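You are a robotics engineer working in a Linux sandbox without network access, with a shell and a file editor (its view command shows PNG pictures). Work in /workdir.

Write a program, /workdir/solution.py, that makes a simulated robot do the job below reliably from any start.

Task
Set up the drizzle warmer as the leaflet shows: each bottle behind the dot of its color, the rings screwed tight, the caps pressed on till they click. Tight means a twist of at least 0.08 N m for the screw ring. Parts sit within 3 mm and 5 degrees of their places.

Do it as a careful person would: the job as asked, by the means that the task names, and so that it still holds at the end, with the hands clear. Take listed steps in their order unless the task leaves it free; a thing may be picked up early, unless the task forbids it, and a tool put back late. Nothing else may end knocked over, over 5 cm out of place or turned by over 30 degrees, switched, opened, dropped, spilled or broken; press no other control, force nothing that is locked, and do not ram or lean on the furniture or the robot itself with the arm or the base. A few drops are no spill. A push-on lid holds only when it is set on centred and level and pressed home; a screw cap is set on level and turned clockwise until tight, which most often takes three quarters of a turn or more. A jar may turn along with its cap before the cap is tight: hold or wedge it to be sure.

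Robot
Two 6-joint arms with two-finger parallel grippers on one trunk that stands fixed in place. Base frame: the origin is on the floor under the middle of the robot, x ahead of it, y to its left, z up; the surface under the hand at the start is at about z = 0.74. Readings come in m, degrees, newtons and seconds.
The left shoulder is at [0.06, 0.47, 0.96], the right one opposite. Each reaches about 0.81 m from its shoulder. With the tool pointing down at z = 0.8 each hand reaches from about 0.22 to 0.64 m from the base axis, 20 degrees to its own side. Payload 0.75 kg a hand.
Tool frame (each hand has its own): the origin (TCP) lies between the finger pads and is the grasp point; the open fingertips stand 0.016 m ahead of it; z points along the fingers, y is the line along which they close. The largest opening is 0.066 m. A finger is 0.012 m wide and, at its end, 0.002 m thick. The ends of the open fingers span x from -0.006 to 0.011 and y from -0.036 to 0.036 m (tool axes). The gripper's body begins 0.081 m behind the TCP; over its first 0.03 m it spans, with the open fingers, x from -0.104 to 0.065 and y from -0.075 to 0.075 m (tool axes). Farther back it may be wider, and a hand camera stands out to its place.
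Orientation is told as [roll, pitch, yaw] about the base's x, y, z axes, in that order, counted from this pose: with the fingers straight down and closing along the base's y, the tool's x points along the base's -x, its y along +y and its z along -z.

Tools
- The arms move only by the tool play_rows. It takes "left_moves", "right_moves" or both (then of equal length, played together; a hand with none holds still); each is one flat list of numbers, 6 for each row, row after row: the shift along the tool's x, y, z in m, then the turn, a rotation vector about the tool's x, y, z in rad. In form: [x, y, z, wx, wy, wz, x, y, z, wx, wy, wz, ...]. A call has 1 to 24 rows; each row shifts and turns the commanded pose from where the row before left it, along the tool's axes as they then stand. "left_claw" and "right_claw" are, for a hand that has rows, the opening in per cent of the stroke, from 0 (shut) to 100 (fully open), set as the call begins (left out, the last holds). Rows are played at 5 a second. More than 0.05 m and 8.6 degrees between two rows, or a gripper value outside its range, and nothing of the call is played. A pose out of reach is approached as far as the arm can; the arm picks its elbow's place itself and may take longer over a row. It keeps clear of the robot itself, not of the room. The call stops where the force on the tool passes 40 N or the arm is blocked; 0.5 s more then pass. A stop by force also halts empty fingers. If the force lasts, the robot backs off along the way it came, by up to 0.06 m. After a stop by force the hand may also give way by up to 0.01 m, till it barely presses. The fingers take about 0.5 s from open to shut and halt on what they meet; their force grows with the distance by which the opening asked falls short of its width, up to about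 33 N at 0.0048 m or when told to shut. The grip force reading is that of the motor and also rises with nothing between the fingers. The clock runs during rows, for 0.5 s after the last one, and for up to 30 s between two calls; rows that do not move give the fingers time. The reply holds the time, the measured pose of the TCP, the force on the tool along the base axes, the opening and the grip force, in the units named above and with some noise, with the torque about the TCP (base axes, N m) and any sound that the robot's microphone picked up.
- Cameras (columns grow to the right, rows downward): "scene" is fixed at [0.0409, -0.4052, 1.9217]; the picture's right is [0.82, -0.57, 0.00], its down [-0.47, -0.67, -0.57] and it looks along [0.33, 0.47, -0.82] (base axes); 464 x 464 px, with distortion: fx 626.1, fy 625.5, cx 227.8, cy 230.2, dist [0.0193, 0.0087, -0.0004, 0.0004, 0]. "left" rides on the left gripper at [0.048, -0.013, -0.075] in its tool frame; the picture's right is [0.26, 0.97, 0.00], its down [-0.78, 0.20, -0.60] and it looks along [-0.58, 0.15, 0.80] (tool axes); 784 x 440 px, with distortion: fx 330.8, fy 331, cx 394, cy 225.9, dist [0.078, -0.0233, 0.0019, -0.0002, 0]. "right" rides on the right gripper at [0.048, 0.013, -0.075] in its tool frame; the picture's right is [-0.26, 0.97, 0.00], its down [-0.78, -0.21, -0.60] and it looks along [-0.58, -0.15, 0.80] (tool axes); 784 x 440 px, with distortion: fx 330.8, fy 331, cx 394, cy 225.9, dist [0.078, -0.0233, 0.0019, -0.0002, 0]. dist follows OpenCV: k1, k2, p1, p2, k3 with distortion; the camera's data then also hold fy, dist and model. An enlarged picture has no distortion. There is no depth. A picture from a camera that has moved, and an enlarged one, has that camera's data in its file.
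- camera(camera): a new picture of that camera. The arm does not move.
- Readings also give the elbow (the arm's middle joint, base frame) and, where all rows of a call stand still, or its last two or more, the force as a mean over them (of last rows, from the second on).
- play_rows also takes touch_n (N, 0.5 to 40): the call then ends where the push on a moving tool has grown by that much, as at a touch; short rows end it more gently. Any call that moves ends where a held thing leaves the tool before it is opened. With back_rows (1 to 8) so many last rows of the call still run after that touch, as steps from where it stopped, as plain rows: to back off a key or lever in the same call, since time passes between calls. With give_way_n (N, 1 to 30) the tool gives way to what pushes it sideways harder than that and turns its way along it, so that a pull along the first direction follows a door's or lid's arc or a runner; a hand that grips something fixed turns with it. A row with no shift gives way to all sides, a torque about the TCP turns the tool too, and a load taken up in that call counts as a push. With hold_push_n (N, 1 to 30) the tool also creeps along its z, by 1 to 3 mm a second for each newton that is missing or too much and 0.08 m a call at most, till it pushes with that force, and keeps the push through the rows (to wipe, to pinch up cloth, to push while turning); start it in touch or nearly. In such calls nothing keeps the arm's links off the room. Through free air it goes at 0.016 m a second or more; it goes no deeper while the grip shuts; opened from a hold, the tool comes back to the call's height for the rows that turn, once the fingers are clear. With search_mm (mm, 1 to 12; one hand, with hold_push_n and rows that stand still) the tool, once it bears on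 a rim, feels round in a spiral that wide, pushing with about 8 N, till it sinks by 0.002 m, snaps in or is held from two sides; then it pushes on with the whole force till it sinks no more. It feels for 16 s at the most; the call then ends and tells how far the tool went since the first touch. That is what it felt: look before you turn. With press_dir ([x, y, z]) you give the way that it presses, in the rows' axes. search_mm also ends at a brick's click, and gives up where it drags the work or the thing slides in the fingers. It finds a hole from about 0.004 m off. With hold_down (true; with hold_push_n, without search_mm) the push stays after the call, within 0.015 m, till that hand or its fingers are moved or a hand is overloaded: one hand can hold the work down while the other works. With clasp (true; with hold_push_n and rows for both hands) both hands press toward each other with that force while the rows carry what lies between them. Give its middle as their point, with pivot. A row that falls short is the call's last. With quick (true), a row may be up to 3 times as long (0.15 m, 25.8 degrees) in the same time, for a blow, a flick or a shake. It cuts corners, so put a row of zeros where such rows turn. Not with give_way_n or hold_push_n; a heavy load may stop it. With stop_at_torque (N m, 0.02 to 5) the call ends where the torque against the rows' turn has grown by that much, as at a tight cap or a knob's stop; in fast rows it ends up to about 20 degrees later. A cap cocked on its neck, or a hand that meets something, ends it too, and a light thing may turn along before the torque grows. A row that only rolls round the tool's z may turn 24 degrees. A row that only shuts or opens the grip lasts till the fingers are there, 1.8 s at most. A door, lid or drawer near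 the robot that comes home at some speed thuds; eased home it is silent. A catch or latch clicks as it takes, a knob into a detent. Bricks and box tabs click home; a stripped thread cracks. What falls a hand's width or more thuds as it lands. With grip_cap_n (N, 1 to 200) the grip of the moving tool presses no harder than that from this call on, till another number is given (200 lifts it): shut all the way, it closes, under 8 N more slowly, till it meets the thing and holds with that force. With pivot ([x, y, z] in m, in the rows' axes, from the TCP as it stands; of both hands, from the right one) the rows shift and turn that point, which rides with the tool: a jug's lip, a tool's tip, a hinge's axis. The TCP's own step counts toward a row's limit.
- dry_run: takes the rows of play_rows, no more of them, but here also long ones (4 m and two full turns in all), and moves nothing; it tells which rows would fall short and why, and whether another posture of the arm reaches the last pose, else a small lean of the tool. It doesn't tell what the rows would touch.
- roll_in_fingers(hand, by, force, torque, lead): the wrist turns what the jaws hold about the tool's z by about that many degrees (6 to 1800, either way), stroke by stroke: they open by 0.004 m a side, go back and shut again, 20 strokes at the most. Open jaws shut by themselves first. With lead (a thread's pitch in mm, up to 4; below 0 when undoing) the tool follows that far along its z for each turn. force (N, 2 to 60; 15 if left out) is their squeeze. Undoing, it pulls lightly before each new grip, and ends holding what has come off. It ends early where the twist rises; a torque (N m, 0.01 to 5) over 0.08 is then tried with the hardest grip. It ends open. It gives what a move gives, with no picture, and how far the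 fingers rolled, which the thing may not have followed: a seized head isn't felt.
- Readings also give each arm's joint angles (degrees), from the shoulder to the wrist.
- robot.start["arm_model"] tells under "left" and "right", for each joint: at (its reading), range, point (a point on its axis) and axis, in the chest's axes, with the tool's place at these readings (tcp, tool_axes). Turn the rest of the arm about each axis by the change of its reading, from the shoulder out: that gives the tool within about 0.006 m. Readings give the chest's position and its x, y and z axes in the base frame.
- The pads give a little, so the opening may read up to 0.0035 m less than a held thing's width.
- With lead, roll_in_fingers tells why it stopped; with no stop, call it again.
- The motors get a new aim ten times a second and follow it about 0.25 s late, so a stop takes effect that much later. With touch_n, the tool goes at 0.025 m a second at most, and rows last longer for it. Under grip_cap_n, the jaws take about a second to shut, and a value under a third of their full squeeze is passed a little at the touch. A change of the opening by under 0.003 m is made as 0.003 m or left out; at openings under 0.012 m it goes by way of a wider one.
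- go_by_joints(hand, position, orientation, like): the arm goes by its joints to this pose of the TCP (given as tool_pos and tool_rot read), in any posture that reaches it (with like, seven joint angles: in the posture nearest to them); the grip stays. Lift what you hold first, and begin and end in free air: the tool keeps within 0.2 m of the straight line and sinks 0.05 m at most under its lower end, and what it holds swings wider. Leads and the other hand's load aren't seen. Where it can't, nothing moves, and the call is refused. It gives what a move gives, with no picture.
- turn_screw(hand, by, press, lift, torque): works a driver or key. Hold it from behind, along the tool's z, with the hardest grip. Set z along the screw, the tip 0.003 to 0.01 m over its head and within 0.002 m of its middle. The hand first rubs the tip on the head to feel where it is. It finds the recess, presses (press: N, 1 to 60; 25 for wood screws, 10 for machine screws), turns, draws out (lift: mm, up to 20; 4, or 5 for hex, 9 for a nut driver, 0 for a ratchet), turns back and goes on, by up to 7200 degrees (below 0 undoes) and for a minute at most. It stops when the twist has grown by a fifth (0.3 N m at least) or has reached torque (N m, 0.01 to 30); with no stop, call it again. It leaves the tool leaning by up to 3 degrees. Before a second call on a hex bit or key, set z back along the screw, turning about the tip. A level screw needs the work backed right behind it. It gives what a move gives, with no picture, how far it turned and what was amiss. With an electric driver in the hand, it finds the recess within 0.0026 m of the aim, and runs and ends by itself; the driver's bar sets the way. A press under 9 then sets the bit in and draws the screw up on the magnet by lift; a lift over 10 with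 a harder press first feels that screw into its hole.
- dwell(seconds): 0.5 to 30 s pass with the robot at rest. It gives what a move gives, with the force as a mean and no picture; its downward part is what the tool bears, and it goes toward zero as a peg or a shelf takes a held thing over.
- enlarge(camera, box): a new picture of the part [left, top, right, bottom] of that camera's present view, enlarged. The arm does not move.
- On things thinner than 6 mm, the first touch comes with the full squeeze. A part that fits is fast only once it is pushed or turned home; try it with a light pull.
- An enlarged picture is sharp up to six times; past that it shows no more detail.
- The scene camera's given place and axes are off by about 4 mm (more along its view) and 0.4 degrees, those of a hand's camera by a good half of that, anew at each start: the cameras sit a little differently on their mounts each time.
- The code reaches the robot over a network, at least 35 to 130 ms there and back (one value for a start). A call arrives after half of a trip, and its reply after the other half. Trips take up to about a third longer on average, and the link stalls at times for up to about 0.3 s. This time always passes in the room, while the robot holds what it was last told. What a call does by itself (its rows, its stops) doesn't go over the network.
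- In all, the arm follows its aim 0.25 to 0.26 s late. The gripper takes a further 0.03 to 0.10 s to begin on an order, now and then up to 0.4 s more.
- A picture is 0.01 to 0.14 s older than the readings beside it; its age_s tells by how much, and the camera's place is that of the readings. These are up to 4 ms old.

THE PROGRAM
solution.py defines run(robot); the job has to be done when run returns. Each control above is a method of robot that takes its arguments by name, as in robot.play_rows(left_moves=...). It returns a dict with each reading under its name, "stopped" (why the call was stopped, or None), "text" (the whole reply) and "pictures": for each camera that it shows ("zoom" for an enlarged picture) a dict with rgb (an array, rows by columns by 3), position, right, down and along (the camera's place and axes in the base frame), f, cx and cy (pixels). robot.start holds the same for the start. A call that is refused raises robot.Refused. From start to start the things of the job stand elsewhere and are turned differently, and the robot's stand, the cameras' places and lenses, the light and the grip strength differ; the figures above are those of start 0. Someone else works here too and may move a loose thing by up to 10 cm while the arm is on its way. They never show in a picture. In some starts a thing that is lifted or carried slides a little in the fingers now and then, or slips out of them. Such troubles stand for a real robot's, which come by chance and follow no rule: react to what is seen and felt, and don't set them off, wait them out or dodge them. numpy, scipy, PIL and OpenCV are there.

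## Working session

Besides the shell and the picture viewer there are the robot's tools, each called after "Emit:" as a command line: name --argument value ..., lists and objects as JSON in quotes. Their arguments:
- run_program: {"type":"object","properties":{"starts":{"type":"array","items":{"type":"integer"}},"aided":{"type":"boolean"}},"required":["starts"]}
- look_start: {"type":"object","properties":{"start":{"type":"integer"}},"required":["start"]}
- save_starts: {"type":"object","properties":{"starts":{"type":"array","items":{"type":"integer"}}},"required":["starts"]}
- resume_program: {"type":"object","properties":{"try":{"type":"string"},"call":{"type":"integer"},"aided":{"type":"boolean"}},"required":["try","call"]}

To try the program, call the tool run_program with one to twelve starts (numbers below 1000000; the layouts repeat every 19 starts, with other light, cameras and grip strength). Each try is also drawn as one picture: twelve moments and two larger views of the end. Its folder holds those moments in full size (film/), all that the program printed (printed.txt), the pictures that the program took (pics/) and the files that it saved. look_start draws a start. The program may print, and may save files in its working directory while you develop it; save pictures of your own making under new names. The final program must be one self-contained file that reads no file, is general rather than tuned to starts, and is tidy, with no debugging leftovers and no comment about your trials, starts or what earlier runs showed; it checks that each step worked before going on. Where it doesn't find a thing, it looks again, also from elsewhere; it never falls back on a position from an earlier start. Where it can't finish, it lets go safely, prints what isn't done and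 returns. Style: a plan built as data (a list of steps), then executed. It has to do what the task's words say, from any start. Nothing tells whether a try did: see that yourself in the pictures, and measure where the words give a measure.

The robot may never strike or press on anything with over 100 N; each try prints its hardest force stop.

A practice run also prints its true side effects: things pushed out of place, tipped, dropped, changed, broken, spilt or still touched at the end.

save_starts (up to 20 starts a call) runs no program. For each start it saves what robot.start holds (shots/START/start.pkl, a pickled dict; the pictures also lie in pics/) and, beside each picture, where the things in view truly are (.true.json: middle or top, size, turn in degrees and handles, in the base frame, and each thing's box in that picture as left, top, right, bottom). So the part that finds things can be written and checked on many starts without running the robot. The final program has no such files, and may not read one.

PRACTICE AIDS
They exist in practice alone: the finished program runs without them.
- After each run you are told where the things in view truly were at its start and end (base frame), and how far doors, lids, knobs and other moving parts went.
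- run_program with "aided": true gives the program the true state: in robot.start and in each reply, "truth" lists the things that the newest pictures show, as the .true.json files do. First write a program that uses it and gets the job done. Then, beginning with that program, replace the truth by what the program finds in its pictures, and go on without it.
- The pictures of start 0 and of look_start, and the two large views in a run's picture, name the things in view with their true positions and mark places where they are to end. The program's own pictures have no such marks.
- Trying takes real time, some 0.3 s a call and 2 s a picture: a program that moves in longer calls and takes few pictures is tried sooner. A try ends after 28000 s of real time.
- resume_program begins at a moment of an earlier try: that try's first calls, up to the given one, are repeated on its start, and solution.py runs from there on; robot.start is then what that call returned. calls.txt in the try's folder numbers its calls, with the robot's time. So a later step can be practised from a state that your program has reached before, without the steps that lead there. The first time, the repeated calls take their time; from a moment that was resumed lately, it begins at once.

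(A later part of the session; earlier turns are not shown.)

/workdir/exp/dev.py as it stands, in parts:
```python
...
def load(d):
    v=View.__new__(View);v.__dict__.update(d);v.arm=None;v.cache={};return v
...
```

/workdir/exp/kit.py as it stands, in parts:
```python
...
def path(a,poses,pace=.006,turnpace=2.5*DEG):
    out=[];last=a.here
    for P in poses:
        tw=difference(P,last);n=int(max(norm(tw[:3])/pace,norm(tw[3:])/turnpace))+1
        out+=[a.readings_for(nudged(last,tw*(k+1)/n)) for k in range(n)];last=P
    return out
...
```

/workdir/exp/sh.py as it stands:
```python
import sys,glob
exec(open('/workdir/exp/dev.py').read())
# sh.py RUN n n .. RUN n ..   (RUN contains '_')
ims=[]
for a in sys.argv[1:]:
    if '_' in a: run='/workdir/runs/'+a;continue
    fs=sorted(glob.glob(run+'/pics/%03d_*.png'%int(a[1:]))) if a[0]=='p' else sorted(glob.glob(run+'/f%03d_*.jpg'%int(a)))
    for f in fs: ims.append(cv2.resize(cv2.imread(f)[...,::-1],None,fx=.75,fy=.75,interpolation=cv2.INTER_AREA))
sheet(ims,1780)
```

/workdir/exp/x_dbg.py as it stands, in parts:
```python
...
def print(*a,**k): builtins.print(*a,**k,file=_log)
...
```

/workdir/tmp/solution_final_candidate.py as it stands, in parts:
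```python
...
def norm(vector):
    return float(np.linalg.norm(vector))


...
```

View /workdir/tmp/m1.png

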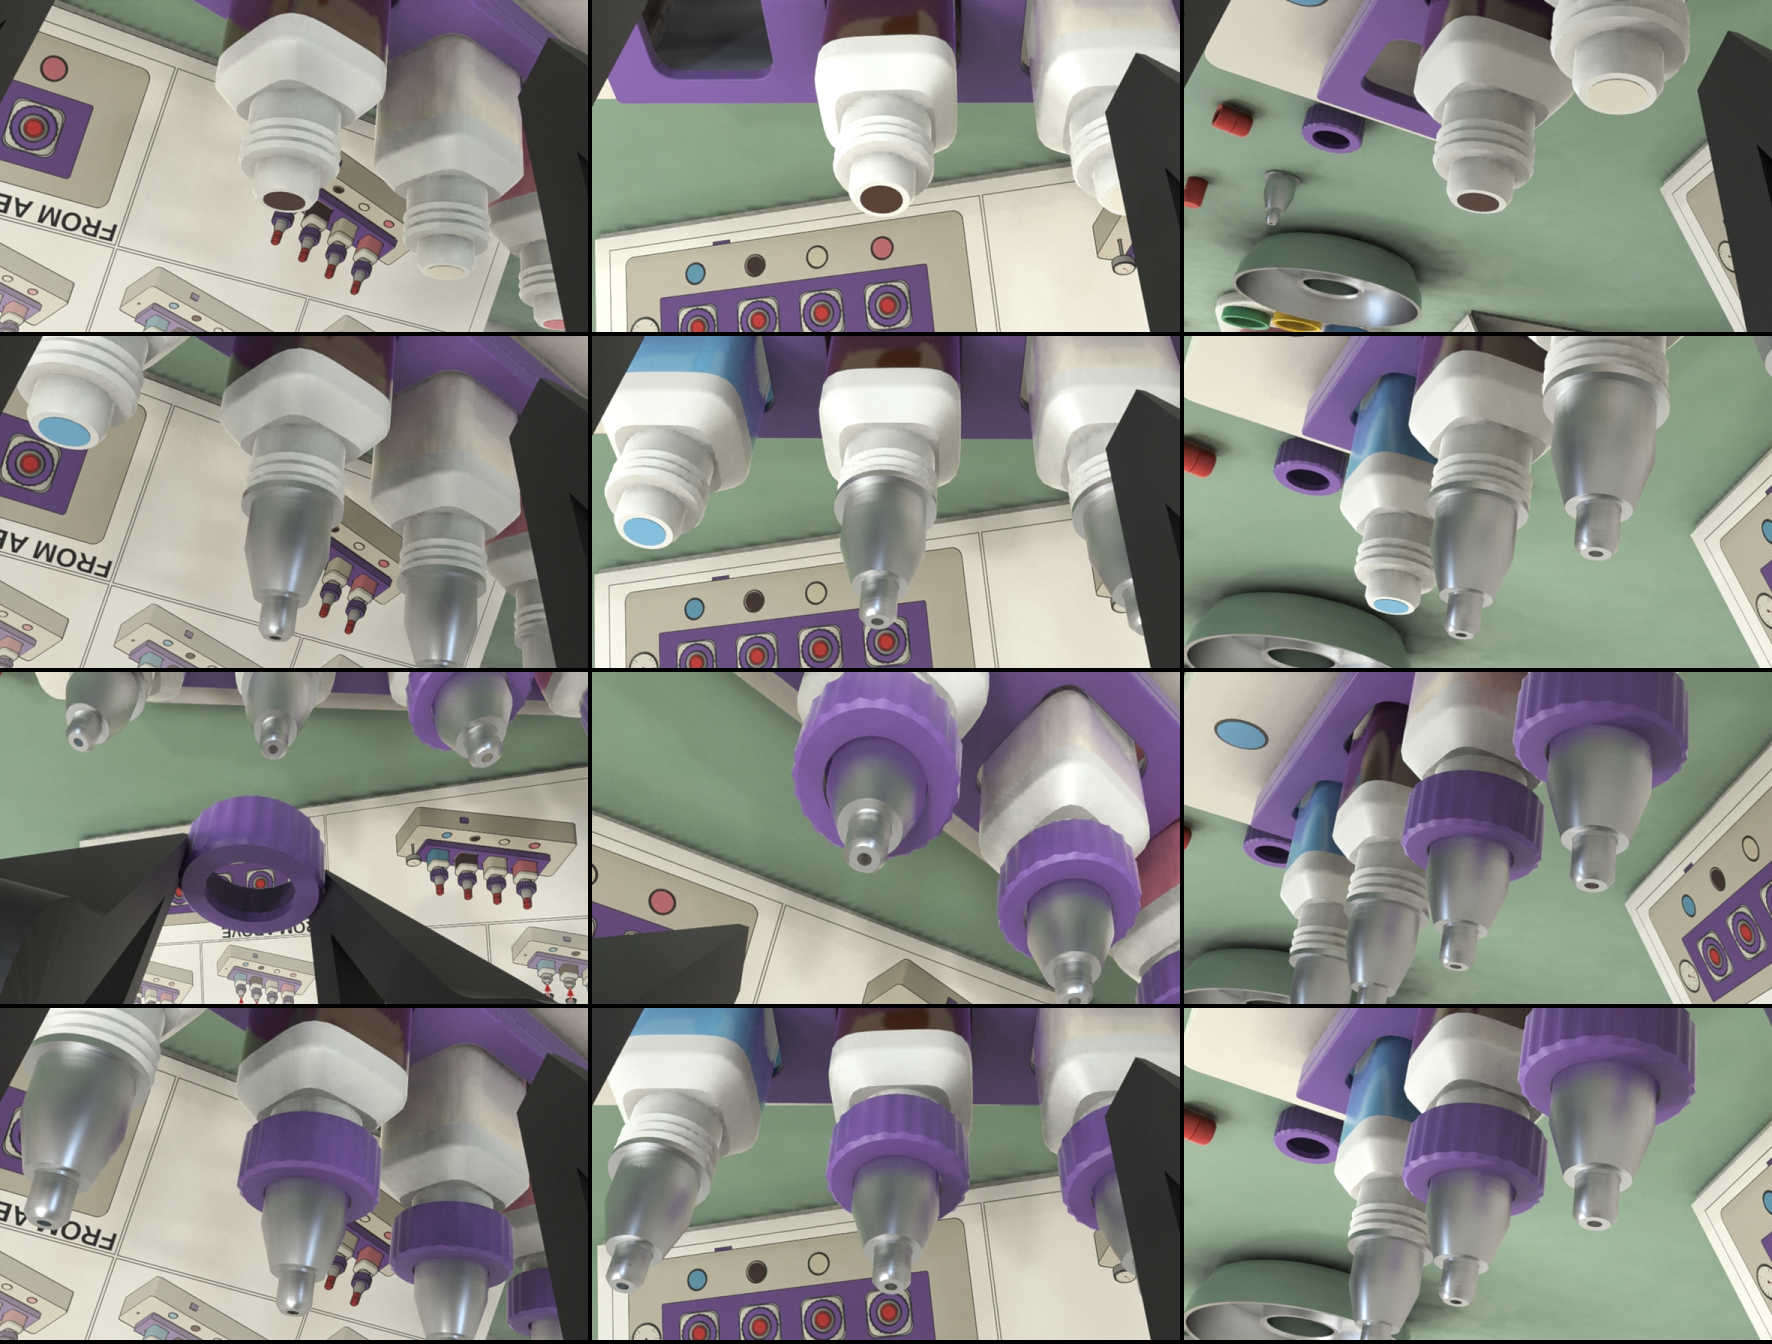

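```bash
cd /workdir && python - <<'EOF'
import json,glob,os,sys
import numpy as np
P=np.array([0.618,0.147,0.87]);out=[]
for f in sorted(glob.glob('runs/079_start572/pics/*.json'),key=lambda f:int(os.path.basename(f).split('_')[0])):
    n=int(os.path.basename(f).split('_')[0])
    if n<1400 or 'true' in f: continue
    d=json.load(open(f))
    r=P-np.array(d['position'])
    if np.linalg.norm(r)<0.26: out.append(n)
print(out)
EOF
```

```text
[1446, 1475, 1700, 1703, 1708, 1768, 1851, 1871, 1910, 1956, 1989, 2022, 2039, 2084, 2086, 2088, 2109, 2118, 2123, 2127]
```

```bash
cd /workdir && python exp/sh.py 079_start572 p1446 p1703 p1768 p1910 p1956 p1989 p2022 p2039 p2084 p2118 p2123 p2127
```

```text
(no output)
```

View /workdir/tmp/m1.png

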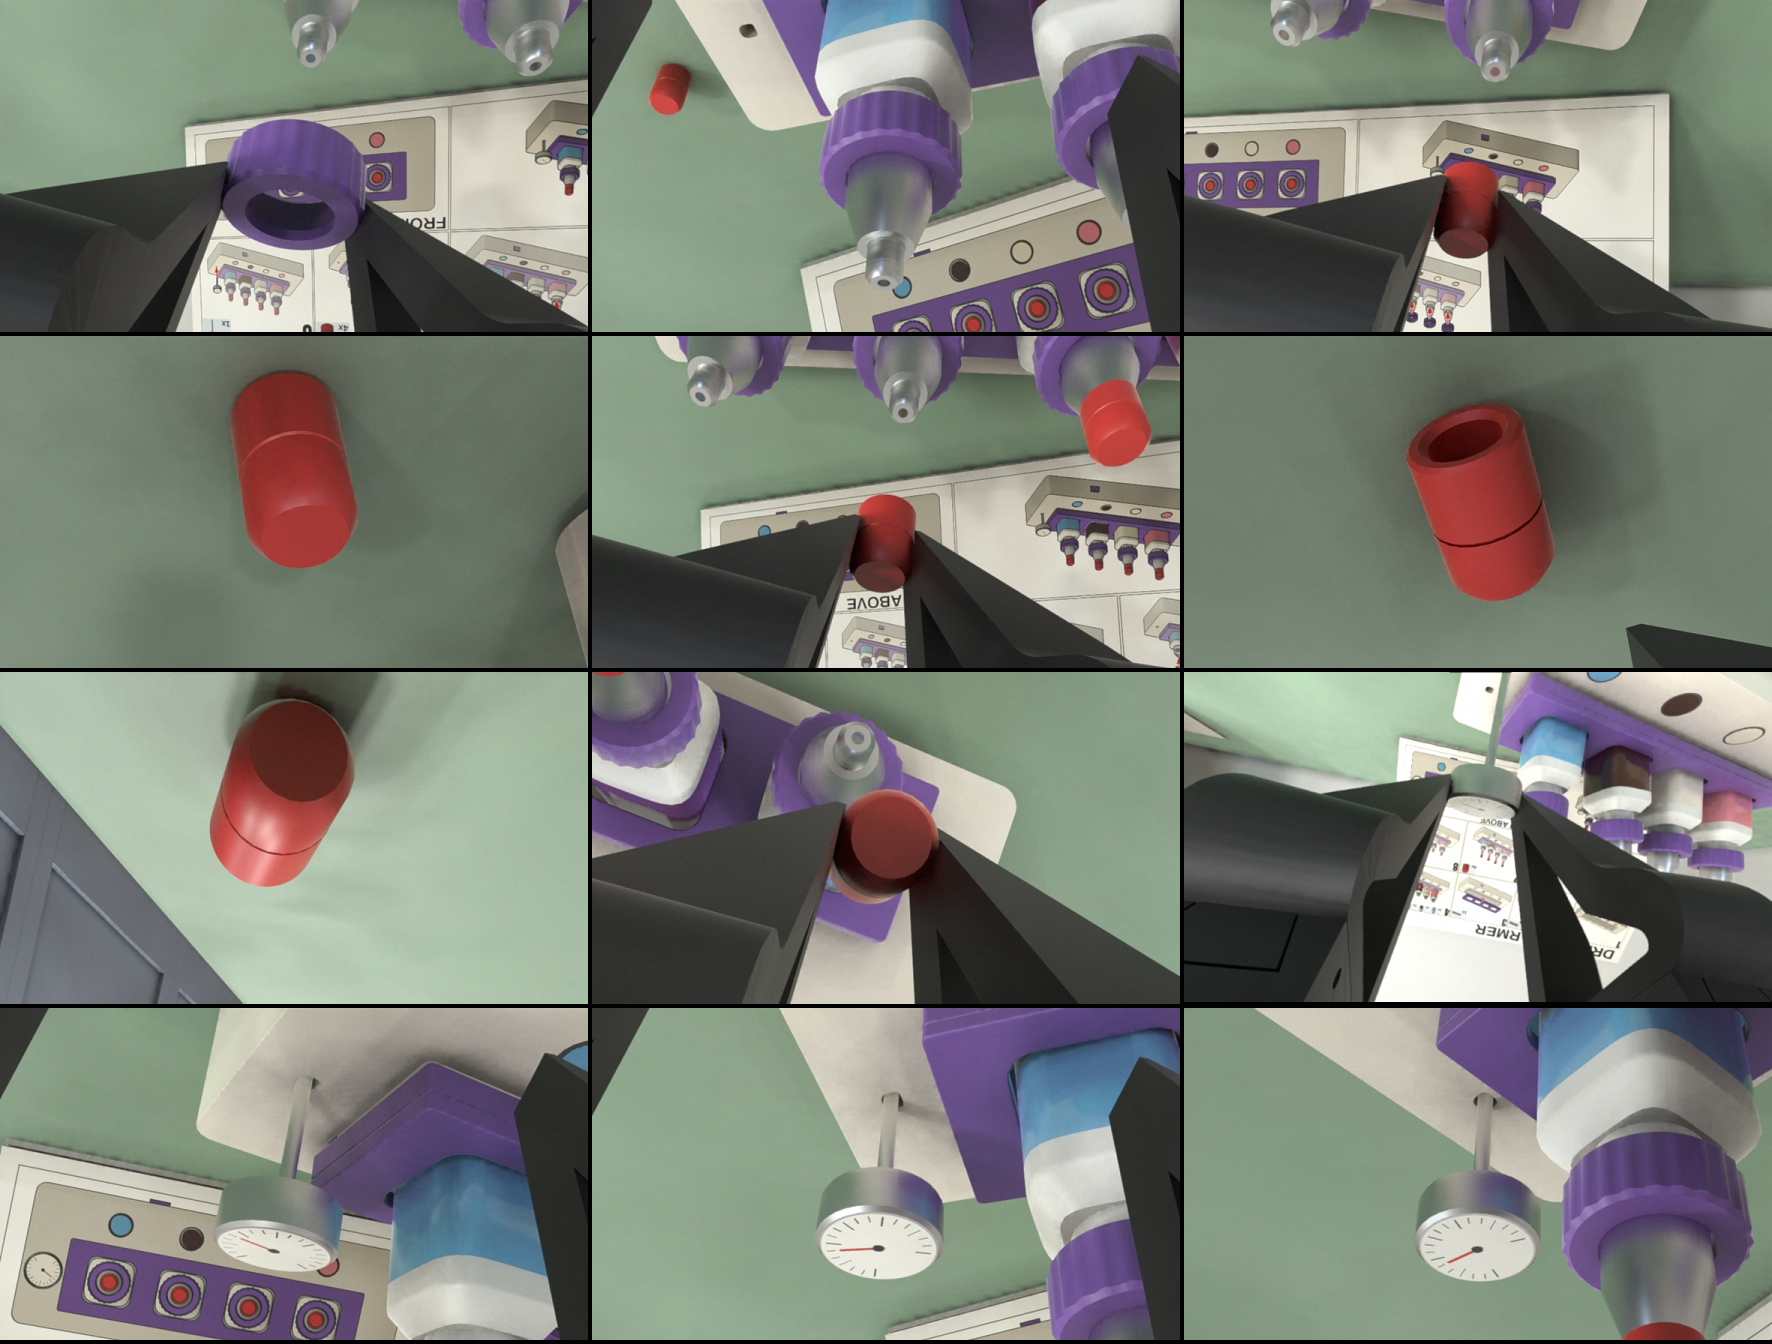

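```bash
cd /workdir && sed -n 1880,2000p runs/079_start572/calls.txt | awk '{printf "%s:%s:%s ", $1,int($2),substr($4,1,2)}'; echo; cat src/30_arm.py | sed -n 1,309p
```

```text
1880:2593:pl 1881:2594:pl 1882:2597:pl 1883:2598:go 1884:2599:dw 1885:2600:en 1886:2601:go 1887:2602:go 1888:2602:go 1889:2603:go 1890:2604:go 1891:2605:go 1892:2606:go 1893:2607:go 1894:2608:go 1895:2609:go 1896:2609:go 1897:2611:go 1898:2611:go 1899:2612:go 1900:2613:go 1901:2614:pl 1902:2615:pl 1903:2616:pl 1904:2617:pl 1905:2617:pl 1906:2618:pl 1907:2619:pl 1908:2620:pl 1909:2621:pl 1910:2622:go 1911:2623:pl 1912:2624:pl 1913:2627:pl 1914:2629:pl 1915:2632:go 1916:2634:go 1917:2635:dw 1918:2635:en 1919:2636:go 1920:2637:go 1921:2638:go 1922:2639:go 1923:2640:go 1924:2641:go 1925:2642:go 1926:2643:go 1927:2643:go 1928:2644:go 1929:2645:go 1930:2646:go 1931:2648:pl 1932:2649:pl 1933:2651:go 1934:2652:dw 1935:2652:en 1936:2653:go 1937:2654:go 1938:2655:go 1939:2656:go 1940:2657:go 1941:2658:go 1942:2658:go 1943:2660:pl 1944:2661:pl 1945:2665:pl 1946:2668:pl 1947:2669:go 1948:2672:go 1949:2673:dw 1950:2673:en 1951:2674:go 1952:2675:go 1953:2676:go 1954:2677:go 1955:2678:go 1956:2679:go 1957:2680:go 1958:2680:go 1959:2681:go 1960:2682:go 1961:2683:go 1962:2684:go 1963:2686:pl 1964:2687:pl 1965:2690:go 1966:2691:dw 1967:2691:en 1968:2692:go 1969:2693:go 1970:2694:go 1971:2695:go 1972:2696:go 1973:2696:go 1974:2697:go 1975:2698:go 1976:2699:go 1977:2700:pl 1978:2701:pl 1979:2702:pl 1980:2702:pl 1981:2703:pl 1982:2704:pl 1983:2705:pl 1984:2706:pl 1985:2707:pl 1986:2708:pl 1987:2708:pl 1988:2709:go 1989:2711:pl 1990:2712:pl 1991:2713:pl 1992:2717:go 1993:2718:dw 1994:2718:en 1995:2719:go 1996:2720:go 1997:2721:go 1998:2722:go 1999:2723:go 2000:2724:go 
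# ---------------------------------------------------------------------------------------------
# One arm: calibrated pose, motion with friction compensation, gripper and camera
# ---------------------------------------------------------------------------------------------

ROW_SHIFT, ROW_TURN, ROW_SPIN, MAX_ROWS = 0.048, 8.3 * DEG, 23 * DEG, 24
CAMERA_PLACE = np.array([0.048, -0.013, -0.075])
# Six joint offsets, four sags per unit of torque, then shift and turn of the camera and of the arm's foot.
ERROR_SPREAD = np.r_[[3 * DEG] * 6, np.array([0.02, 0.05, 0.1, 0.1]) * DEG,
                     [3 * MM] * 3, [0.3 * DEG] * 3, [2 * MM] * 3, [0.2 * DEG] * 3]
# A joint rests short of its aim by: a bias, a share of its load, and friction without and with load.
LAG_GUESS = np.array([[0, 0, 0.17, 0], [0, -0.11, 0.1, 0.08], [0, -0.09, 0.15, 0.06],
                      [0, 0, 0.1, 0], [0, 0, 0.15, 0], [0, 0, 0.15, 0]]) * DEG
LAG_SPREAD = np.array([0.1, 0.04, 0.1, 0.03]) * DEG
LAG_NOISE = 0.12 * DEG
DROP_BIAS = np.array([0, -0.15, -0.15, 0, 0, 0]) * DEG
BLOCKED, ASTRAY = 4 * MM, 20 * MM
RUN_UP = np.array([0, 1.6, 2.2, 0, 1.2, 0]) * DEG
RUN_UP_HEIGHT, SHOULDER_SHARE, MOST_NOD = 10 * MM, 0.75, 6 * DEG


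class Lag:
    """How far each joint rests short of its aim; learnt from the arm's own moves."""

    def __init__(self, linkage, bias=np.zeros(6)):
        self.linkage, self.fit = linkage, LAG_GUESS + np.outer(bias, [1, 0, 0, 0])
        self.normal, self.moment = np.tile(np.diag(LAG_SPREAD ** -2.0), (6, 1, 1)), self.fit * LAG_SPREAD ** -2.0

    def terms(self, q, ways):
        load = self.linkage.gravity(q)
        return np.c_[np.ones(6), load, ways, ways * abs(load)]

    def __call__(self, q, ways):
        return (self.terms(q, ways) * self.fit).sum(1)

    def learn(self, q, ways, lag):
        terms = self.terms(q, ways)
        for j in np.nonzero((ways != 0) & (abs(lag - self(q, ways)) < DEG))[0]:
            self.normal[j] += np.outer(terms[j], terms[j]) / LAG_NOISE ** 2
            self.moment[j] += terms[j] * lag[j] / LAG_NOISE ** 2
            self.fit[j] = np.linalg.solve(self.normal[j], self.moment[j])


class Arm(Linkage):
    def __init__(self, robot, side):
        start, model = robot.start, robot.start["arm_model"][side]
        super().__init__(np.array(start["chest position"]).round(3) + model["point"][1])
        self.robot, self.side = robot, side
        self.mirror = mirror = 1 if side == "left" else -1
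        self.signs = np.array([-mirror, 1, 1, -mirror, 1, -mirror])
        self.errors, self.finger_sights, self.table_tint = np.zeros(len(ERROR_SPREAD)), [], None
        self.load, self.parked, self.shunned, self.clicks = None, False, [], 0
        self.read(start)
        self.aim = self.pose(self.q)
        picture = start["pictures"][side]
        axes = np.array([picture[k] for k in ("right", "down", "along")]).T
        self.mount = frame(CAMERA_PLACE * [1, mirror, 1], turn(rotvec(self.aim[:3, :3].T @ axes)))
        self.picture_size = np.array(picture["rgb"].shape[1::-1])
        self.lens = View(picture, self)
        self.lag, self.drop_lag, self.trim = Lag(self), Lag(self, DROP_BIAS), np.zeros(6)

    # -- state

    def read(self, reply):
        """Takes in a reply; the rounded joint and tool readings are merged into one posture."""
        self.reply = reply
        q = np.delete(reply[f"{self.side}_joint angles"], 2) * self.signs * DEG
        axes = Rotation.from_euler("xyz", reply[f"{self.side}_tool_rot"], degrees=True).as_matrix()
        miss = difference(frame(reply[f"{self.side}_tool_pos"], axes @ DOWN), self.pose(q))
        weights = np.array([1 / (0.1 * MM)] * 3 + [1 / (0.1 * DEG)] * 3)
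        slope = self.jacobian(q) * weights[:, None]
        self.q = q + np.linalg.solve(slope.T @ slope + np.eye(6) / (0.1 * DEG) ** 2, slope.T @ (miss * weights))
        self.opening = reply[f"{self.side}_width"]
        self.clicks += len(re.findall("heard.*(?:snap|click)", reply["text"]))

    def joint_errors(self, q, errors):
        return errors[:6] + np.r_[0, errors[6:10], 0] * self.gravity(q)

    def stand(self, errors):
        return shifted(swung(np.eye(4), self.shoulder, errors[19:]), errors[16:19])

    def tool_pose(self, q, errors):
        return self.stand(errors) @ self.pose(q + self.joint_errors(q, errors))

    def camera_pose(self, q, errors):
        return self.tool_pose(q, errors) @ nudged(self.mount, errors[10:16])

    def sight_fingers(self, views):
        """Notes where the edges of the open fingers show; this pins the camera to the tool."""
        fits = [Fit(FINGERTIPS, v.tool, [v], freedoms((3, 3, 3), (0.2, 0.2, 0.2), v.tool[:3, :3])) for v in views]
        places = np.array([apply(inverse(fit.pose), view.eye) for fit, view in zip(fits, views)])
        for fit, place in zip(fits, places):
            if fit.support > 0.6 and norm(place - np.median(places, axis=0)) < 0.6 * MM:
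                outline = fit.outlines[0]
                gaps, clear = outline.nearest_edges(2)
                weights = (clear > 0.7) * (abs(gaps) < 0.8) / (0.2 * np.sqrt(len(gaps)))
                self.finger_sights.append((apply(inverse(fit.pose), outline.points),
                                           outline.normals * weights[:, None],
                                           outline.spots + gaps[:, None] * outline.normals))

    def fingertip_misses(self, errors):
        into_camera = inverse(nudged(self.mount, errors[10:16]))
        return np.concatenate([[0]] + [((self.lens.pixels(apply(into_camera, points)) - spots) * normals).sum(1)
                                       for points, normals, spots in self.finger_sights])

    @property
    def here(self):
        """The tool's true pose."""
        return self.tool_pose(self.q, self.errors)

    @property
    def push(self):
        """The force with which the tool bears down."""
        return self.reply[f"{self.side}_wrist_force"][2]

    @property
    def twist(self):
        """The torque about the tool's z axis."""
        return abs(np.array(self.reply[f"{self.side}_wrist_torque"]) @ self.here[:3, 2])

    def readings_for(self, pose):
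        q = self.joints(inverse(self.stand(self.errors)) @ pose)
        return q - self.joint_errors(q, self.errors)

    # -- motion

    def take_reply(self, reply):
        """Takes in the reply to a move; returns False if the move was cut short."""
        self.read(reply)
        if reply["stopped"]:
            self.aim = self.pose(self.q)
        if self.load:
            self.load.follow(self)
        return not reply["stopped"]

    def play(self, aims, **options):
        """Sends the motors through these aims, one row each; returns False if the call was cut short."""
        rows, last = [], self.aim
        for pose in aims:
            twist = difference(pose, last)
            parts = int(max(norm(twist[:3]) / ROW_SHIFT, norm(twist[3:]) / ROW_TURN)) + 1
            for _ in range(parts):
                rows.append(np.r_[twist[:3] @ last[:3, :3], twist[3:] @ last[:3, :3]] / parts)
                last = nudged(last, twist / parts)
        self.aim = last
        for part in np.array_split(np.array(rows).round(7), -(-len(rows) // MAX_ROWS)):
            if not self.take_reply(self.robot.play_rows(**{f"{self.side}_moves": part.ravel().tolist()}, **options)):
                return False
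        return True

    def spin(self, angle, step=ROW_SPIN, **options):
        """Turns the tool about its own z axis; returns False if the call was cut short."""
        rows = min(int(abs(angle) / step) + 1, MAX_ROWS)
        self.aim = self.aim @ flat(0, 0, 0, angle)
        moves = [0, 0, 0, 0, 0, float(angle) / rows] * rows
        return self.take_reply(self.robot.play_rows(**{f"{self.side}_moves": moves}, **options))

    def jump(self, q):
        """Goes to a posture by the joints; afterwards the motors' aim is known exactly."""
        aim = self.pose(q)
        angles = Rotation.from_matrix(aim[:3, :3] @ DOWN).as_euler("xyz", degrees=True)
        try:
            reply = self.robot.go_by_joints(hand=self.side, position=aim[:3, 3].tolist(), orientation=angles.tolist(),
                                            like=np.insert(q * self.signs / DEG, 2, 0).tolist())
        except self.robot.Refused:
            start = self.joints(self.aim)
            return self.play([self.pose(between) for between in
                              np.linspace(start, q, int(abs(q - start).max() / (5 * DEG)) + 2)[1:]])
        self.aim = aim
        return self.take_reply(reply)

    def go(self, q):
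        """Goes to a posture by the joints, leading each by what its friction holds back."""
        return self.jump(q + self.lag(q, np.sign(q - self.q) * (RUN_UP > 0)))

    def rest(self):
        """Aims the motors at where the arm is, so that it presses on nothing."""
        self.jump(self.q + self.lag(self.q, np.zeros(6)))

    def follow(self, path, **options):
        """Follows a list of joint readings, each joint led by what its friction holds back."""
        aims, ways, anchor = [], np.zeros(6), self.q.copy()
        travel = np.ptp(np.vstack([self.q, path]), axis=0)
        for q in path:
            moved = (abs(q - anchor) > 0.03 * DEG) & (travel > 0.1 * DEG)
            ways = np.where(moved, np.sign(q - anchor), ways)
            anchor = np.where(moved, q, anchor)
            aims.append(self.pose(q + self.lag(q, ways)))
        self.play(aims, **options)
        return ways

    def line(self, start, end, pace):
        """Joint readings along a straight move that starts and ends gently."""
        twist = difference(end, start)
        rows = int(max(norm(twist[:3]) / pace, norm(twist[3:]) / (5.5 * DEG)) * 1.3) + 3
        return [self.readings_for(nudged(start, twist * s)) for s in eased(rows)]

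    def through(self, poses, pace=6 * MM, **options):
        """Goes through some poses at an even, slow pace."""
        path = []
        for last, pose in zip([self.here, *poses], poses):
            twist = difference(pose, last)
            rows = int(max(norm(twist[:3]) / pace, norm(twist[3:]) / (2.5 * DEG))) + 1
            path += [self.readings_for(nudged(last, twist * (k + 1) / rows)) for k in range(rows)]
        self.follow(path, **options)

    def lift(self, height):
        self.move(self.within_reach(shifted(self.here, Z * height)))

    def move(self, pose, pace=0.03):
        before = self.q
        ways = self.follow(self.line(self.here, pose, pace))
        self.lag.learn(self.q, np.where(abs(self.q - before) > 2.5 * DEG, ways, 0), self.joints(self.aim) - self.q)

    def slide(self, step, shares=(0.6, 0.9, 1.0), **options):
        """Shifts the motors' aim without turning it."""
        return self.play([shifted(self.aim, step * share) for share in shares], **options)

    def miss(self, pose, point):
        """From where a point of the tool is to where `pose` puts it."""
        return apply(pose, point) - apply(self.here, point)

    def drop(self, pose, top):
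        """Comes down from `top` in one brisk move, after a run-up that takes the slack out of the joints.

        The tool nods a little about what it holds, so that the shoulder, which sticks most, keeps moving.
        """
        goal, start = self.readings_for(pose), self.readings_for(top)
        slope = self.jacobian(start)
        lever = top[:3, :3] @ (self.load.hold[:3, 3] if self.load else FINGERTIP)
        sink, nod = np.linalg.solve(slope, np.c_[np.r_[-Z, 0, 0, 0], np.r_[np.cross(lever, slope[3:, 1]), slope[3:, 1]]]).T
        nod *= max(-SHOULDER_SHARE / slope[2, 1] - sink[1], 0) / max(nod[1], 0.5)
        start -= nod * min(top[2, 3] - pose[2, 3], 25 * MM, MOST_NOD / max(abs(nod).max(), 1))
        ways = np.where(sink + nod < 0, -1, 1) * (RUN_UP > 0)
        back = -ways * RUN_UP
        back[1] += min((RUN_UP_HEIGHT - slope[2] @ back) / slope[2, 1], 0)
        lead = self.drop_lag(goal, ways) + self.trim
        if not any(self.jump(start + back + lead) and self.jump(start + lead) for _ in range(2)):
            raise Setback(f"the {self.side} arm has met something: {self.reply['stopped']}")
        self.jump(goal + lead)
        return ways

    def settle(self, pose, top, point=np.zeros(3), tolerance=0.6 * MM, afresh=True):
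        """Drops onto a pose in free air, trimming the joints until a point of the tool lands right."""
        if afresh:
            self.trim = np.zeros(6)
        for gain in (0.9, 0.7, 0.5, 0.0):
            ways = self.drop(pose, top)
            miss = self.miss(pose, point)
            if not afresh and miss[2] < -BLOCKED:
                break
            if norm(miss) > ASTRAY or self.reply["stopped"]:
                raise Setback(f"the {self.side} arm does not get where it should")
            self.trim += gain * (self.readings_for(pose) - self.q) * (0.5 if norm(miss) < tolerance else 1)
            if miss[2] > -BLOCKED:
                self.trim += self.drop_lag(self.q, ways)
                self.drop_lag.learn(self.q, ways, self.joints(self.aim) - self.q)
                self.trim -= self.drop_lag(self.q, ways)
            if norm(miss) < tolerance:
                break

    def lower(self, pose, point=np.zeros(3), press=4 * MM, stride=4 * MM):
        """Goes down to a pose, or until the aim is `press` farther than the tool; returns the height left."""
        owed = 0.0
        while True:
            miss = self.miss(pose, point)
            if miss[2] > -0.4 * MM or owed > press:
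                return -miss[2]
            step = min(stride, max(-miss[2], 1 * MM))
            if not self.slide(np.r_[np.clip(miss[:2], -MM, MM) * (owed < press / 2), -step], (0.5, 1.0)):
                return -self.miss(pose, point)[2]
            owed = max(owed + step - (self.miss(pose, point)[2] - miss[2]), 0)

    def grip(self, opening, force=200, rows=1):
        self.play([self.aim] * rows, grip_cap_n=force,
                  **{f"{self.side}_claw": float(np.clip(100 * opening / STROKE, 0, 100))})

    # -- camera

    def view_from(self, tool):
        """The view that the camera would have with the tool at a pose, less its picture."""
        view = copy.copy(self.lens)
        view.tool, view.pose, view.opening = tool, tool @ nudged(self.mount, self.errors[10:16]), self.opening
        return view

    def look(self, points=None, margin=0.0):
        """A picture, enlarged as far as it still shows these points with a margin round them.

        The arm is first given time to stop swinging.
        """
        self.take_reply(self.robot.dwell(seconds=0.5))
        if points is not None:
            local = apply(inverse(self.camera_pose(self.q, self.errors)), np.reshape(points, (-1, 3)))
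            spots, border = self.lens.pixels(local), margin * self.lens.focal[0] / np.maximum(local[:, 2:], 0.05)
            low, high = (spots - border).min(0), (spots + border).max(0)
            half = self.picture_size / 2 * max(((high - low) / self.picture_size).max(), 1 / 5)
            if half[0] < 0.4 * self.picture_size[0]:
                middle = np.clip((low + high) / 2, half, self.picture_size - half)
                box = np.r_[middle - half, middle + half].round().astype(int).tolist()
                return View(self.robot.enlarge(camera=self.side, box=box)["pictures"]["zoom"], self)
        return View(self.robot.camera(camera=self.side)["pictures"][self.side], self)


def eased(rows):
    """Shares of the way at the end of each row, slow over the first two and the last three rows."""
    index = np.arange(rows)
    speed = np.minimum(np.minimum((index + 1) / 2, ((rows - index) / 3) ** 1.5), 1)
    return np.cumsum(speed) / speed.sum()
```

```bash
cd /workdir && cat > solution.py <<'EOF'
import cv2
def run(robot):
    s = robot.start
    print({k: s[k] for k in s if k.startswith(("left", "right"))}, s["text"][-200:])
    for side in ("left", "right"):
        r = robot.camera(camera=side)
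        cv2.imwrite("probe_%s.png" % side, r["pictures"][side]["rgb"][..., ::-1])
    r = robot.enlarge(camera="scene", box=[200, 100, 330, 230])
    cv2.imwrite("probe_scene.png", r["pictures"]["zoom"]["rgb"][..., ::-1])
EOF
cp solution.py exp/probe.py
```

```text
(no output)
```

Emit:
resume_program --try "079_start572" --call 1909

```text
start 572: the program ran to its end; ended at 2622 s after 3 calls; force stops 0; side effects: ww cap3 is still touched; picture: runs/082_start572/film.png
truly, at the start (base frame, m): drizzle warmer middle [0.611, 0.173, 0.765], turned -103.0 degrees; warmer liner middle [0.474, 0.207, 0.763], turned -93.0 degrees; warmer cover middle [0.361, 0.216, 0.746], turned -84.0 degrees; pink candy bottle middle [0.512, 0.404, 0.795], turned -82.0 degrees; piping nozzle middle [0.544, -0.175, 0.756], turned 97.0 degrees; white candy bottle middle [0.416, 0.409, 0.795], turned -77.0 degrees; piping nozzle middle [0.329, -0.038, 0.756], turned 142.0 degrees; chocolate bottle middle [0.457, 0.471, 0.795], turned -85.0 degrees; piping nozzle middle [0.443, 0.052, 0.756], turned -176.0 degrees; blue candy bottle middle [0.338, 0.392, 0.795], turned -88.0 degrees; piping nozzle middle [0.652, -0.077, 0.756], turned -81.0 degrees; candy thermometer middle [0.43, 0.535, 0.749], turned -72.0 degrees; screw ring middle [0.357, 0.022, 0.747], turned -79.0 degrees; tip cap middle [0.486, -0.209, 0.749], turned -74.0 degrees; screw ring middle [0.414, -0.035, 0.747], turned -79.0 degrees; tip cap middle [0.448, -0.17, 0.749], turned -90.0 degrees
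truly, at the end (base frame, m): drizzle warmer middle [0.611, 0.174, 0.765], turned -103.0 degrees; warmer liner middle [0.624, 0.171, 0.779], turned -103.0 degrees; warmer cover middle [0.624, 0.171, 0.8], turned -104.0 degrees; pink candy bottle middle [0.643, 0.253, 0.815], turned -103.0 degrees; piping nozzle middle [0.619, 0.143, 0.878], turned 167.0 degrees; white candy bottle middle [0.631, 0.198, 0.815], turned -103.0 degrees; piping nozzle middle [0.631, 0.198, 0.878], turned 171.0 degrees; chocolate bottle middle [0.618, 0.143, 0.815], turned -102.0 degrees; piping nozzle middle [0.643, 0.253, 0.878], turned -131.0 degrees; blue candy bottle middle [0.604, 0.09, 0.815], turned -10.0 degrees; piping nozzle middle [0.604, 0.09, 0.878], turned -100.0 degrees; candy thermometer middle [0.43, 0.535, 0.749], turned -72.0 degrees; screw ring middle [0.643, 0.253, 0.86], turned -61.0 degrees; tip cap middle [0.631, 0.198, 0.896], turned -5.0 degrees; screw ring middle [0.631, 0.198, 0.86], turned -58.0 degrees; tip cap middle [0.643, 0.253, 0.896], turned -38.0 degrees
{'left_tool_pos': [0.6183, 0.1416, 0.9121], 'left_tool_rot': [-1.6, -22.8, -27.0], 'left_wrist_force': [11.3, -6.6, 17.7], 'left_wrist_torque': [0.33, 0.21, 0.02], 'left_width': 0.0127, 'left_grasp_force': 31.7, 'left_joint angles': [30.4, 50.9, 0.0, 40.5, 0.3, 65.8, 3.0], 'left_elbow': [0.293, 0.3331, 1.1029], 'right_tool_pos': [0.2835, -0.4766, 1.0602], 'right_tool_rot': [-3.7, -0.9, 2.4], 'right_wrist_force': [1.3, 0.8, -0.5], 'right_wrist_torque': [0.05, 0.01, 0.01], 'right_width': 0.0255, 'right_grasp_force': 0.0, 'right_joint angles': [1.6, -26.3, 0.0, 115.5, -3.7, 90.0, -0.9], 'right_elbow': [-0.02, -0.4721, 1.255], "left joints allow a turn about the tool's z of": [170.0, -170.0]} .4721, 1.255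]
left joints allow a turn about the tool's z of: [170.0, -170.0]
chest position: [-0.0003, -0.0, 0.9601]
chest axes: [[1.0, 0.0, 0.0003], [0.0, 1.0, 0.0], [-0.0003, 0.0, 1.0]]
heard: snap
```

```bash
cd /workdir; cat exp/x_dbg.py | head -120; cat exp/x_r.py | head -60; cat build.sh
```

```text
# ======== development diagnostics (not part of the final program) ========
import pickle, time, traceback
np.set_printoptions(precision=1,suppress=True,linewidth=220,floatmode='fixed',sign=' ')
import builtins
_log=open('log.txt','a',buffering=1)
def print(*a,**k): builtins.print(*a,**k,file=_log)
traceback.print_exc=lambda: print(traceback.format_exc())
class D: n=0;calls=0;truth={};job=None;pics=0;step='';heard=[];robot=None;clock=0
def _draw(fit,label):
    for o in fit.outlines[:2]:
        im=o.view.rgb.copy();gap,clear=o.nearest_edges(3);near=np.hypot(.7,.1*MM*o.view.scale(fit.pose[:3,3]))
        for s,g,c in zip(o.spots,gap,clear): cv2.circle(im,tuple((s*8).round().astype(int).tolist()),10,(0,255,0) if abs(g)<1.5*near and c>.4 else (255,0,0),-1,cv2.LINE_AA,3)
        cv2.putText(im,'%d %s %.2f'%(D.n,label,fit.support),(4,20),0,.7,(255,255,0),2)
        cv2.imwrite('f%03d_%s%s.jpg'%(D.n,label,'' if o is fit.outlines[0] else '_b'),im[...,::-1],[1,85])
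_Fit=Fit
class Fit(_Fit):
    def __init__(self,shape,pose,views,freedom,others=(),coarse=True):
        import sys;who=sys._getframe(1).f_code.co_name;who=sys._getframe(1).f_code.co_qualname.split('.')[0] if who[0]=='<' and 'check_hold' in sys._getframe(1).f_code.co_qualname else who;_Fit.__init__(self,shape,pose,views,freedom,others,coarse)
        if who in('find','fitted','landmark_tracks','take_stock','sight_fingers'): return
        D.n+=1;name=[k for k,v in globals().items() if v is shape][0].lower();d=difference(self.pose,pose)
        print('    f%d %s %s sup %.2f sh %.2f d'%(D.n,who,name,self.support,self.share),d[:3]/MM,d[3:]/DEG);_draw(self,who+'_'+name)
        if self.support<.5 or D.keep: pickle.dump(dict(name=name,pose=pose,freedom=freedom,views=[{k:x for k,x in v.__dict__.items() if k not in('arm','cache')} for v in views],others=[([k for k,v in globals().items() if v is s][0],p) for s,p in others]),open('f%03d.pkl'%D.n,'wb'))
D.keep=False;D.limit=4000;D.more=900
def truths(p,r=.02):
    for t in D.truth or []:
        m=t.get('centre')
        if m is not None and norm(np.array(m[:2])-p[:2])<r: print('      TRUE',t['name'],t['centre'],t['yaw'],t['tilt'])
def _wrap(owner,name,after):
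    f=owner[name] if isinstance(owner,dict) else getattr(owner,name)
    def g(*a,**k):
        r=f(*a,**k);after(r,*a,**k);return r
    owner.__setitem__(name,g) if isinstance(owner,dict) else setattr(owner,name,g)
def _note(a): return [l[:200] for l in a.reply['text'].split('\n') if not l.strip().startswith(('left_','right_','chest','clock'))]
def _force(a): return np.array(a.reply[a.side+'_wrist_force'])
def _read(r,a,reply):
    if reply is a.robot.start: return
    D.calls+=1;D.clock=reply['clock'];extra=[l for l in reply['text'].split('\n') if 'heard' in l]
    if (reply['stopped'] and 'torque' not in reply['stopped']) or extra: print('    !',D.robot.n,a.side,(reply['stopped'] or '')[:90],*extra)
_wrap(Arm,'read',_read)
_wrap(Arm,'settle',lambda r,a,pose,top,point=np.zeros(3),tolerance=.6*MM,afresh=True:norm(a.miss(pose,point))>tolerance and print('    settle left',a.miss(pose,point)/MM))
_wrap(Arm,'drop',lambda r,a,pose,top:norm(a.miss(pose,FINGERTIP))>4*MM and print('    drop miss',a.miss(pose,FINGERTIP)/MM))
_wrap(Arm,'lower',lambda r,a,pose,point=np.zeros(3),*x,**k:print('    lower miss',a.miss(pose,point)/MM,'F',_force(a)))
_take=take
def take(w,m):
    print('  take',m.thing.kind.name,m.arm.side,m.thing.middle/MM,'lean %.0f pitch %.0f'%(lean_of(m.thing.pose)/DEG,m.hold.pitch/DEG),'*'*(m.hold.grip.cost>0),'cost %.1f'%m.cost,'->',m.station[:3,3]/MM if m.station is not None else 'seat','call',D.robot.n)
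    try: _take(w,m)
    except Setback: print('    opening %.1f'%(m.arm.opening/MM));raise
    print('    took %.1f'%(m.arm.opening/MM),'off',(m.arm.load.hold-inverse(m.final.tool))[:3,3]/MM)
_wrap(globals(),'set_on',lambda r,a,pose,deep,att:print('    set_on',(a.load.thing.pose-pose)[:3,3]/MM,'F',_force(a)))
_wrap(globals(),'tip_in',lambda r,a,rim,*x:print('    tip_in',difference(a.load.thing.pose,rim)[:3]/MM,difference(a.load.thing.pose,rim)[3:]/DEG,'F',_force(a)))
def _turned(r,j,poses,*s,**k):
    a=j.world.arms[0];e=a.miss(poses[-1],Z*.011)/MM
    print(' %d%s:%.2f'%(len(poses),'s'*len(k),a.twist),e if norm(e)>2 else '',end='' if r else 'STOP')
_wrap(Job,'turn_through',_turned)
_wrap(Job,'screw_ring',lambda r,j,s,b:print(' turned %.0f'%(j.turned[s]/DEG)))
_ph=press_home
def press_home(a,goal):
    b=a.clicks;pl=a.play
    def play(*x,**k):
        r=pl(*x,**k)
        if D.keep: print('      step',a.miss(goal,FINGERTIP)/MM,difference(goal,a.here)[3:]/DEG,'over',(a.here-a.aim)[:3,3]/MM,_force(a))
        return r
    a.play=play
    try: _ph(a,goal)
    finally: del a.play
    return a.clicks>b
_wrap(globals(),'press_home',lambda r,a,goal:print('    pressed',r,a.miss(goal,FINGERTIP)/MM,'over',(a.here-a.aim)[:3,3]/MM,_force(a)))
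_wrap(Job,'look_over',lambda r,j,slot:(print('    yaw %.1f of %.1f'%(r[1]/DEG,yaw_of(j.one('cover').pose)/DEG)),truths(j.stacks[slot]['bottle'].middle)))
def _keep(views,name): pickle.dump(dict(views=[dict({k:x for k,x in v.__dict__.items() if k not in('arm','cache')},tint=v.arm.table_tint) for v in views],truth=D.truth),open(name,'wb'))
_wrap(World,'examine',lambda r,*a,**k:setattr(D,'views',r))
_wrap(World,'inspect',lambda r,w,t,p:r or _keep(D.views,'inspect_%d.pkl'%D.robot.n))
_wrap(World,'inspect',lambda r,w,t,p:print('  inspect',t.kind.name,p/MM,r,t.middle/MM,'lean %.0f'%(lean_of(t.pose)/DEG)))
_wrap(World,'take_stock',lambda r,w,v:print('  stock',' '.join('%s%d'%(t.kind.name[:3],t.support*100) for t in w.things),'wall %.3f'%w.wall))
_wrap(Search,'find',lambda r,s,k,*a:s.grid is not AREA and print('    find',k.name,[(round(t.support,2),round(lean_of(t.pose)/DEG)) for t in r]))
import fcntl,ctypes,gc,resource
def _locked(owner,name):
    f=getattr(owner,name)
    def g(*a,**k):
        if D.lock: return f(*a,**k)
        D.lock=open('/workdir/tmp/heavy.lock');fcntl.flock(D.lock,fcntl.LOCK_EX)
        try: return f(*a,**k)
        finally:
            for v in a[1]: v.cache.clear()
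            edge_directions.cache_clear();gc.collect();ctypes.CDLL('libc.so.6').malloc_trim(0);D.lock.close();D.lock=None
    setattr(owner,name,g)
D.lock=None;_locked(World,'take_stock');cv2.setNumThreads(1)
_attempt=attempt
def _save(job,name):
    names={id(t):i for i,t in enumerate(job.world.things)}
    pickle.dump(dict(arms=[dict({k:v for k,v in a.__dict__.items() if k not in('robot','lens','reply','load','lag','drop_lag')},lags=[{k:v for k,v in l.__dict__.items() if k!='linkage'} for l in(a.lag,a.drop_lag)],lens_data=dict(f=a.lens.focal[0],fy=a.lens.focal[1],cx=a.lens.centre[0],cy=a.lens.centre[1],dist=a.lens.bend)) for a in job.world.arms],things=[dict(t.__dict__,kind=t.kind.name) for t in job.world.things],
        world={k:getattr(job.world,k) for k in('wall','clutter','table')},stacks=[{k:names[id(t)] for k,t in s.items()} for s in job.stacks],job=dict(turned=job.turned),n=D.n),open(name,'wb'))
def attempt(job,step):
    def action(*a):
        try: step.action(*a)
        except Setback: raise
        except Exception: traceback.print_exc();raise
    return _attempt(job,step._replace(action=action))
class Limit(BaseException): pass
class Counter:
    def __init__(s,r): s.r=r;s.n=0;s.start=r.start;s.Refused=r.Refused
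    def __getattr__(s,k):
        f=getattr(s.r,k)
        def g(**a):
            s.n+=1
            try: r=f(**a)
            except s.Refused as e: print('    REFUSED',k,str(e)[:200]);raise
            if r.get('truth'): D.truth=r['truth']
            if s.n>D.limit: raise Limit('call limit')
            return r
        return g
_run=run
def run(robot):
    D.robot=Counter(robot);t=time.time()
    try: _run(D.robot)
    except BaseException: traceback.print_exc()
    print('calls',D.robot.n,'clock',D.clock,'real %.0f'%(time.time()-t));builtins.print(open('log.txt').read().split('\n')[-3][:150])
def restore(robot,name,start):
_wo=work_off
def work_off(job,plan): return _wo(job,plan[:9])
D.limit=1300
_lift=Arm.lift;_done=set()
def lift(a,h):
    if a.load and a.load.thing.kind.name=='bottle' and a.load.thing.slot not in _done:
        s=a.load.thing.slot;_done.add(s);load,a.load=a.load,None
        a.grip(32*MM,rows=2);_lift(a,(14+s)*MM);a.grip(0,rows=4);a.load=load;print('    regripped %.1f'%(a.opening/MM));h=5*MM
    _lift(a,h)
Arm.lift=lift
_cs=check_seat;_doubt=set()
def check_seat(thing,fit,least=SEEN):
    if thing.kind.name=='bottle' and thing.slot==1 and not _doubt: _doubt.add(1);fit.support=0.3
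    return _cs(thing,fit,least)
#!/bin/bash
# build.sh [extra files appended]
cd /workdir; cat src/[0-9]*.py "$@" > solution.py; python -m py_compile solution.py
```

```bash
cd /workdir; ./build.sh; md5sum solution.py; cat runs/079_start572/pics/2039_zoom.json; echo; cat runs/079_start572/pics/1956_zoom.json; echo; sed -n 1,60p src/25_view.py; sed -n '/^def restore/,$p' exp/x_dbg.py; nproc; uptime
```

```text
787767eef90ed849d7aa7fc3d9a8e5aa  solution.py
{"position": [0.5522, 0.1048, 1.035], "right": [0.1061, -0.9733, 0.2035], "down": [-0.994, -0.1093, -0.0047], "along": [0.0269, -0.2017, -0.9791], "f": 903.9, "cx": 369.5, "cy": 401.9, "age_s": 0.114}
{"position": [0.553, 0.1629, 1.0044], "right": [0.2391, 0.9633, -0.1226], "down": [0.5154, -0.0188, 0.8568], "along": [0.8229, -0.268, -0.501], "f": 579.2, "cx": 378.8, "cy": 384.8, "age_s": 0.114}
# ---------------------------------------------------------------------------------------------
# Pictures
# ---------------------------------------------------------------------------------------------

class View:
    """A picture with its lens and the calibrated pose of its camera."""

    def __init__(self, picture, arm):
        self.rgb = np.ascontiguousarray(picture["rgb"], np.uint8)
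        self.size = np.array(self.rgb.shape[1::-1])
        self.focal = np.array([picture["f"], picture.get("fy", picture["f"])])
        self.centre = np.array([picture["cx"], picture["cy"]])
        self.bend = np.array(picture.get("dist", np.zeros(5)), float)
        self.arm, self.cache = arm, {}
        self.joints, self.opening = arm.q.copy(), arm.opening
        self.pose, self.tool = arm.camera_pose(arm.q, arm.errors), arm.here

    @property
    def eye(self):
        return self.pose[:3, 3]

    def pixels(self, local):
        """Pixels of points given in the camera's frame."""
        spot = local[..., :2] / np.maximum(local[..., 2:], 0.005)
        x, y = spot[..., 0], spot[..., 1]
        k1, k2, p1, p2, _ = self.bend
        square = np.minimum(x * x + y * y, 2.2)
        skew = np.stack([2 * p1 * x * y + p2 * (square + 2 * x * x),
                         p1 * (square + 2 * y * y) + 2 * p2 * x * y], -1)
        return (spot * (1 + k1 * square + k2 * square ** 2)[..., None] + skew) * self.focal + self.centre

    def project(self, points):
        return self.pixels((np.asarray(points) - self.eye) @ self.pose[:3, :3])

    def normalised(self, pixels):
        lens = np.array([[self.focal[0], 0, self.centre[0]], [0, self.focal[1], self.centre[1]], [0, 0, 1]])
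        spots = np.asarray(pixels, float).reshape(-1, 1, 2)
        return cv2.undistortPointsIter(spots, lens, self.bend, None, None, (3, 20, 1e-8))[:, 0]

    def rays(self, pixels):
        spots = self.normalised(pixels)
        return unit(np.c_[spots, np.ones(len(spots))]) @ self.pose[:3, :3].T

    def scale(self, point):
        """Pixels per metre at a point."""
        return self.focal[0] / max((point - self.eye) @ self.pose[:3, 2], 0.02)

    def shows(self, points, border=0):
        spots = self.project(points)
        ahead = (np.asarray(points) - self.eye) @ self.pose[:3, 2] > 0.02
        return ahead & np.all((spots > border) & (spots < self.size - 1 - border), axis=-1)

    def behind_fingers(self, points, margin=0.8 * MM):
        """Whether a finger of the camera's own hand stands between points and the lens."""
        hidden = np.zeros(len(points), bool)
        for side, planes in itertools.product((1, -1), FINGER_PLANES):
            ends = apply(inverse(self.tool), np.vstack([self.eye, points])) * [1, side, 1] - Y * self.opening / 2
            heights = ends @ planes[:, :3].T + planes[:, 3] - margin
            rise = heights[1:] - heights[0]
            crossing = -heights[0] / np.where(abs(rise) < 1e-9, 1e-9, rise)
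def restore(robot,name,start):
    """Job from a saved state (for resume_program)."""
    S=pickle.load(open(name,'rb'));S0=pickle.load(open('/workdir/shots/%d/start.pkl'%(start%19),'rb'))
    job=Job.__new__(Job);w=job.world=World.__new__(World);w.__dict__.update(S['world']);w.arms=[];D.n=S['n']
    for d in S['arms']:
        a=Arm.__new__(Arm);a.__dict__.update(d);a.robot=robot;a.load=None;a.mirror=1 if a.side=='left' else -1;a.shunned=d.get('shunned',[]);a.clicks=0;a.reply=robot.start
        pic=dict(rgb=np.zeros((*a.picture_size[::-1],3),np.uint8),**d['lens_data']) if 'lens_data' in d else S0['pictures'][a.side]
        a.lag,a.drop_lag=Lag(a),Lag(a,DROP_BIAS)
        for l,s in zip((a.lag,a.drop_lag),d.get('lags',[])): l.__dict__.update(s)
        a.lens=View(pic,a);w.arms.append(a)
    w.things=[]
    for d in S['things']:
        t=Thing(KINDS[d['kind']],d['pose']);t.__dict__.update(dict(d,kind=KINDS[d['kind']]));w.things.append(t)
    job.stacks=[{k:w.things[i] for k,i in s.items()} for s in S['stacks']]
    job.turned=[0.]*4;job.drawn=False
    for k,v in S.get('job',{}).items(): setattr(job,k,v)
    return job
def resumed(folder,call,first,last=99):
    """Makes run() carry on with PLAN[first:last] from a saved state."""
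    global run
    def run(robot):
        global Job
        D.robot=Counter(robot);D.robot.n=call;D.limit=call+D.more;t=time.time()
        job=restore(D.robot,'/workdir/runs/%s/state_%d.pkl'%(folder,call),int(folder.split('start')[1]))
        try:
            if callable(first): first(job)
            else: work_off(job,PLAN[first:last])
        except BaseException: traceback.print_exc()
        print('calls',D.robot.n,'clock',D.clock,'real %.0f'%(time.time()-t))
def resumed_any(*cases):
    """cases: (clock, folder, call, first, last); the one nearest in clock is taken."""
    global run
    def pick(robot):
        case=min(cases,key=lambda c:abs(c[0]-robot.start['clock']));resumed(*case[1:]);run(robot)
    run=pick
2
 01:39:54 up  4:31,  0 users,  load average: 0.01, 0.00, 0.00
```

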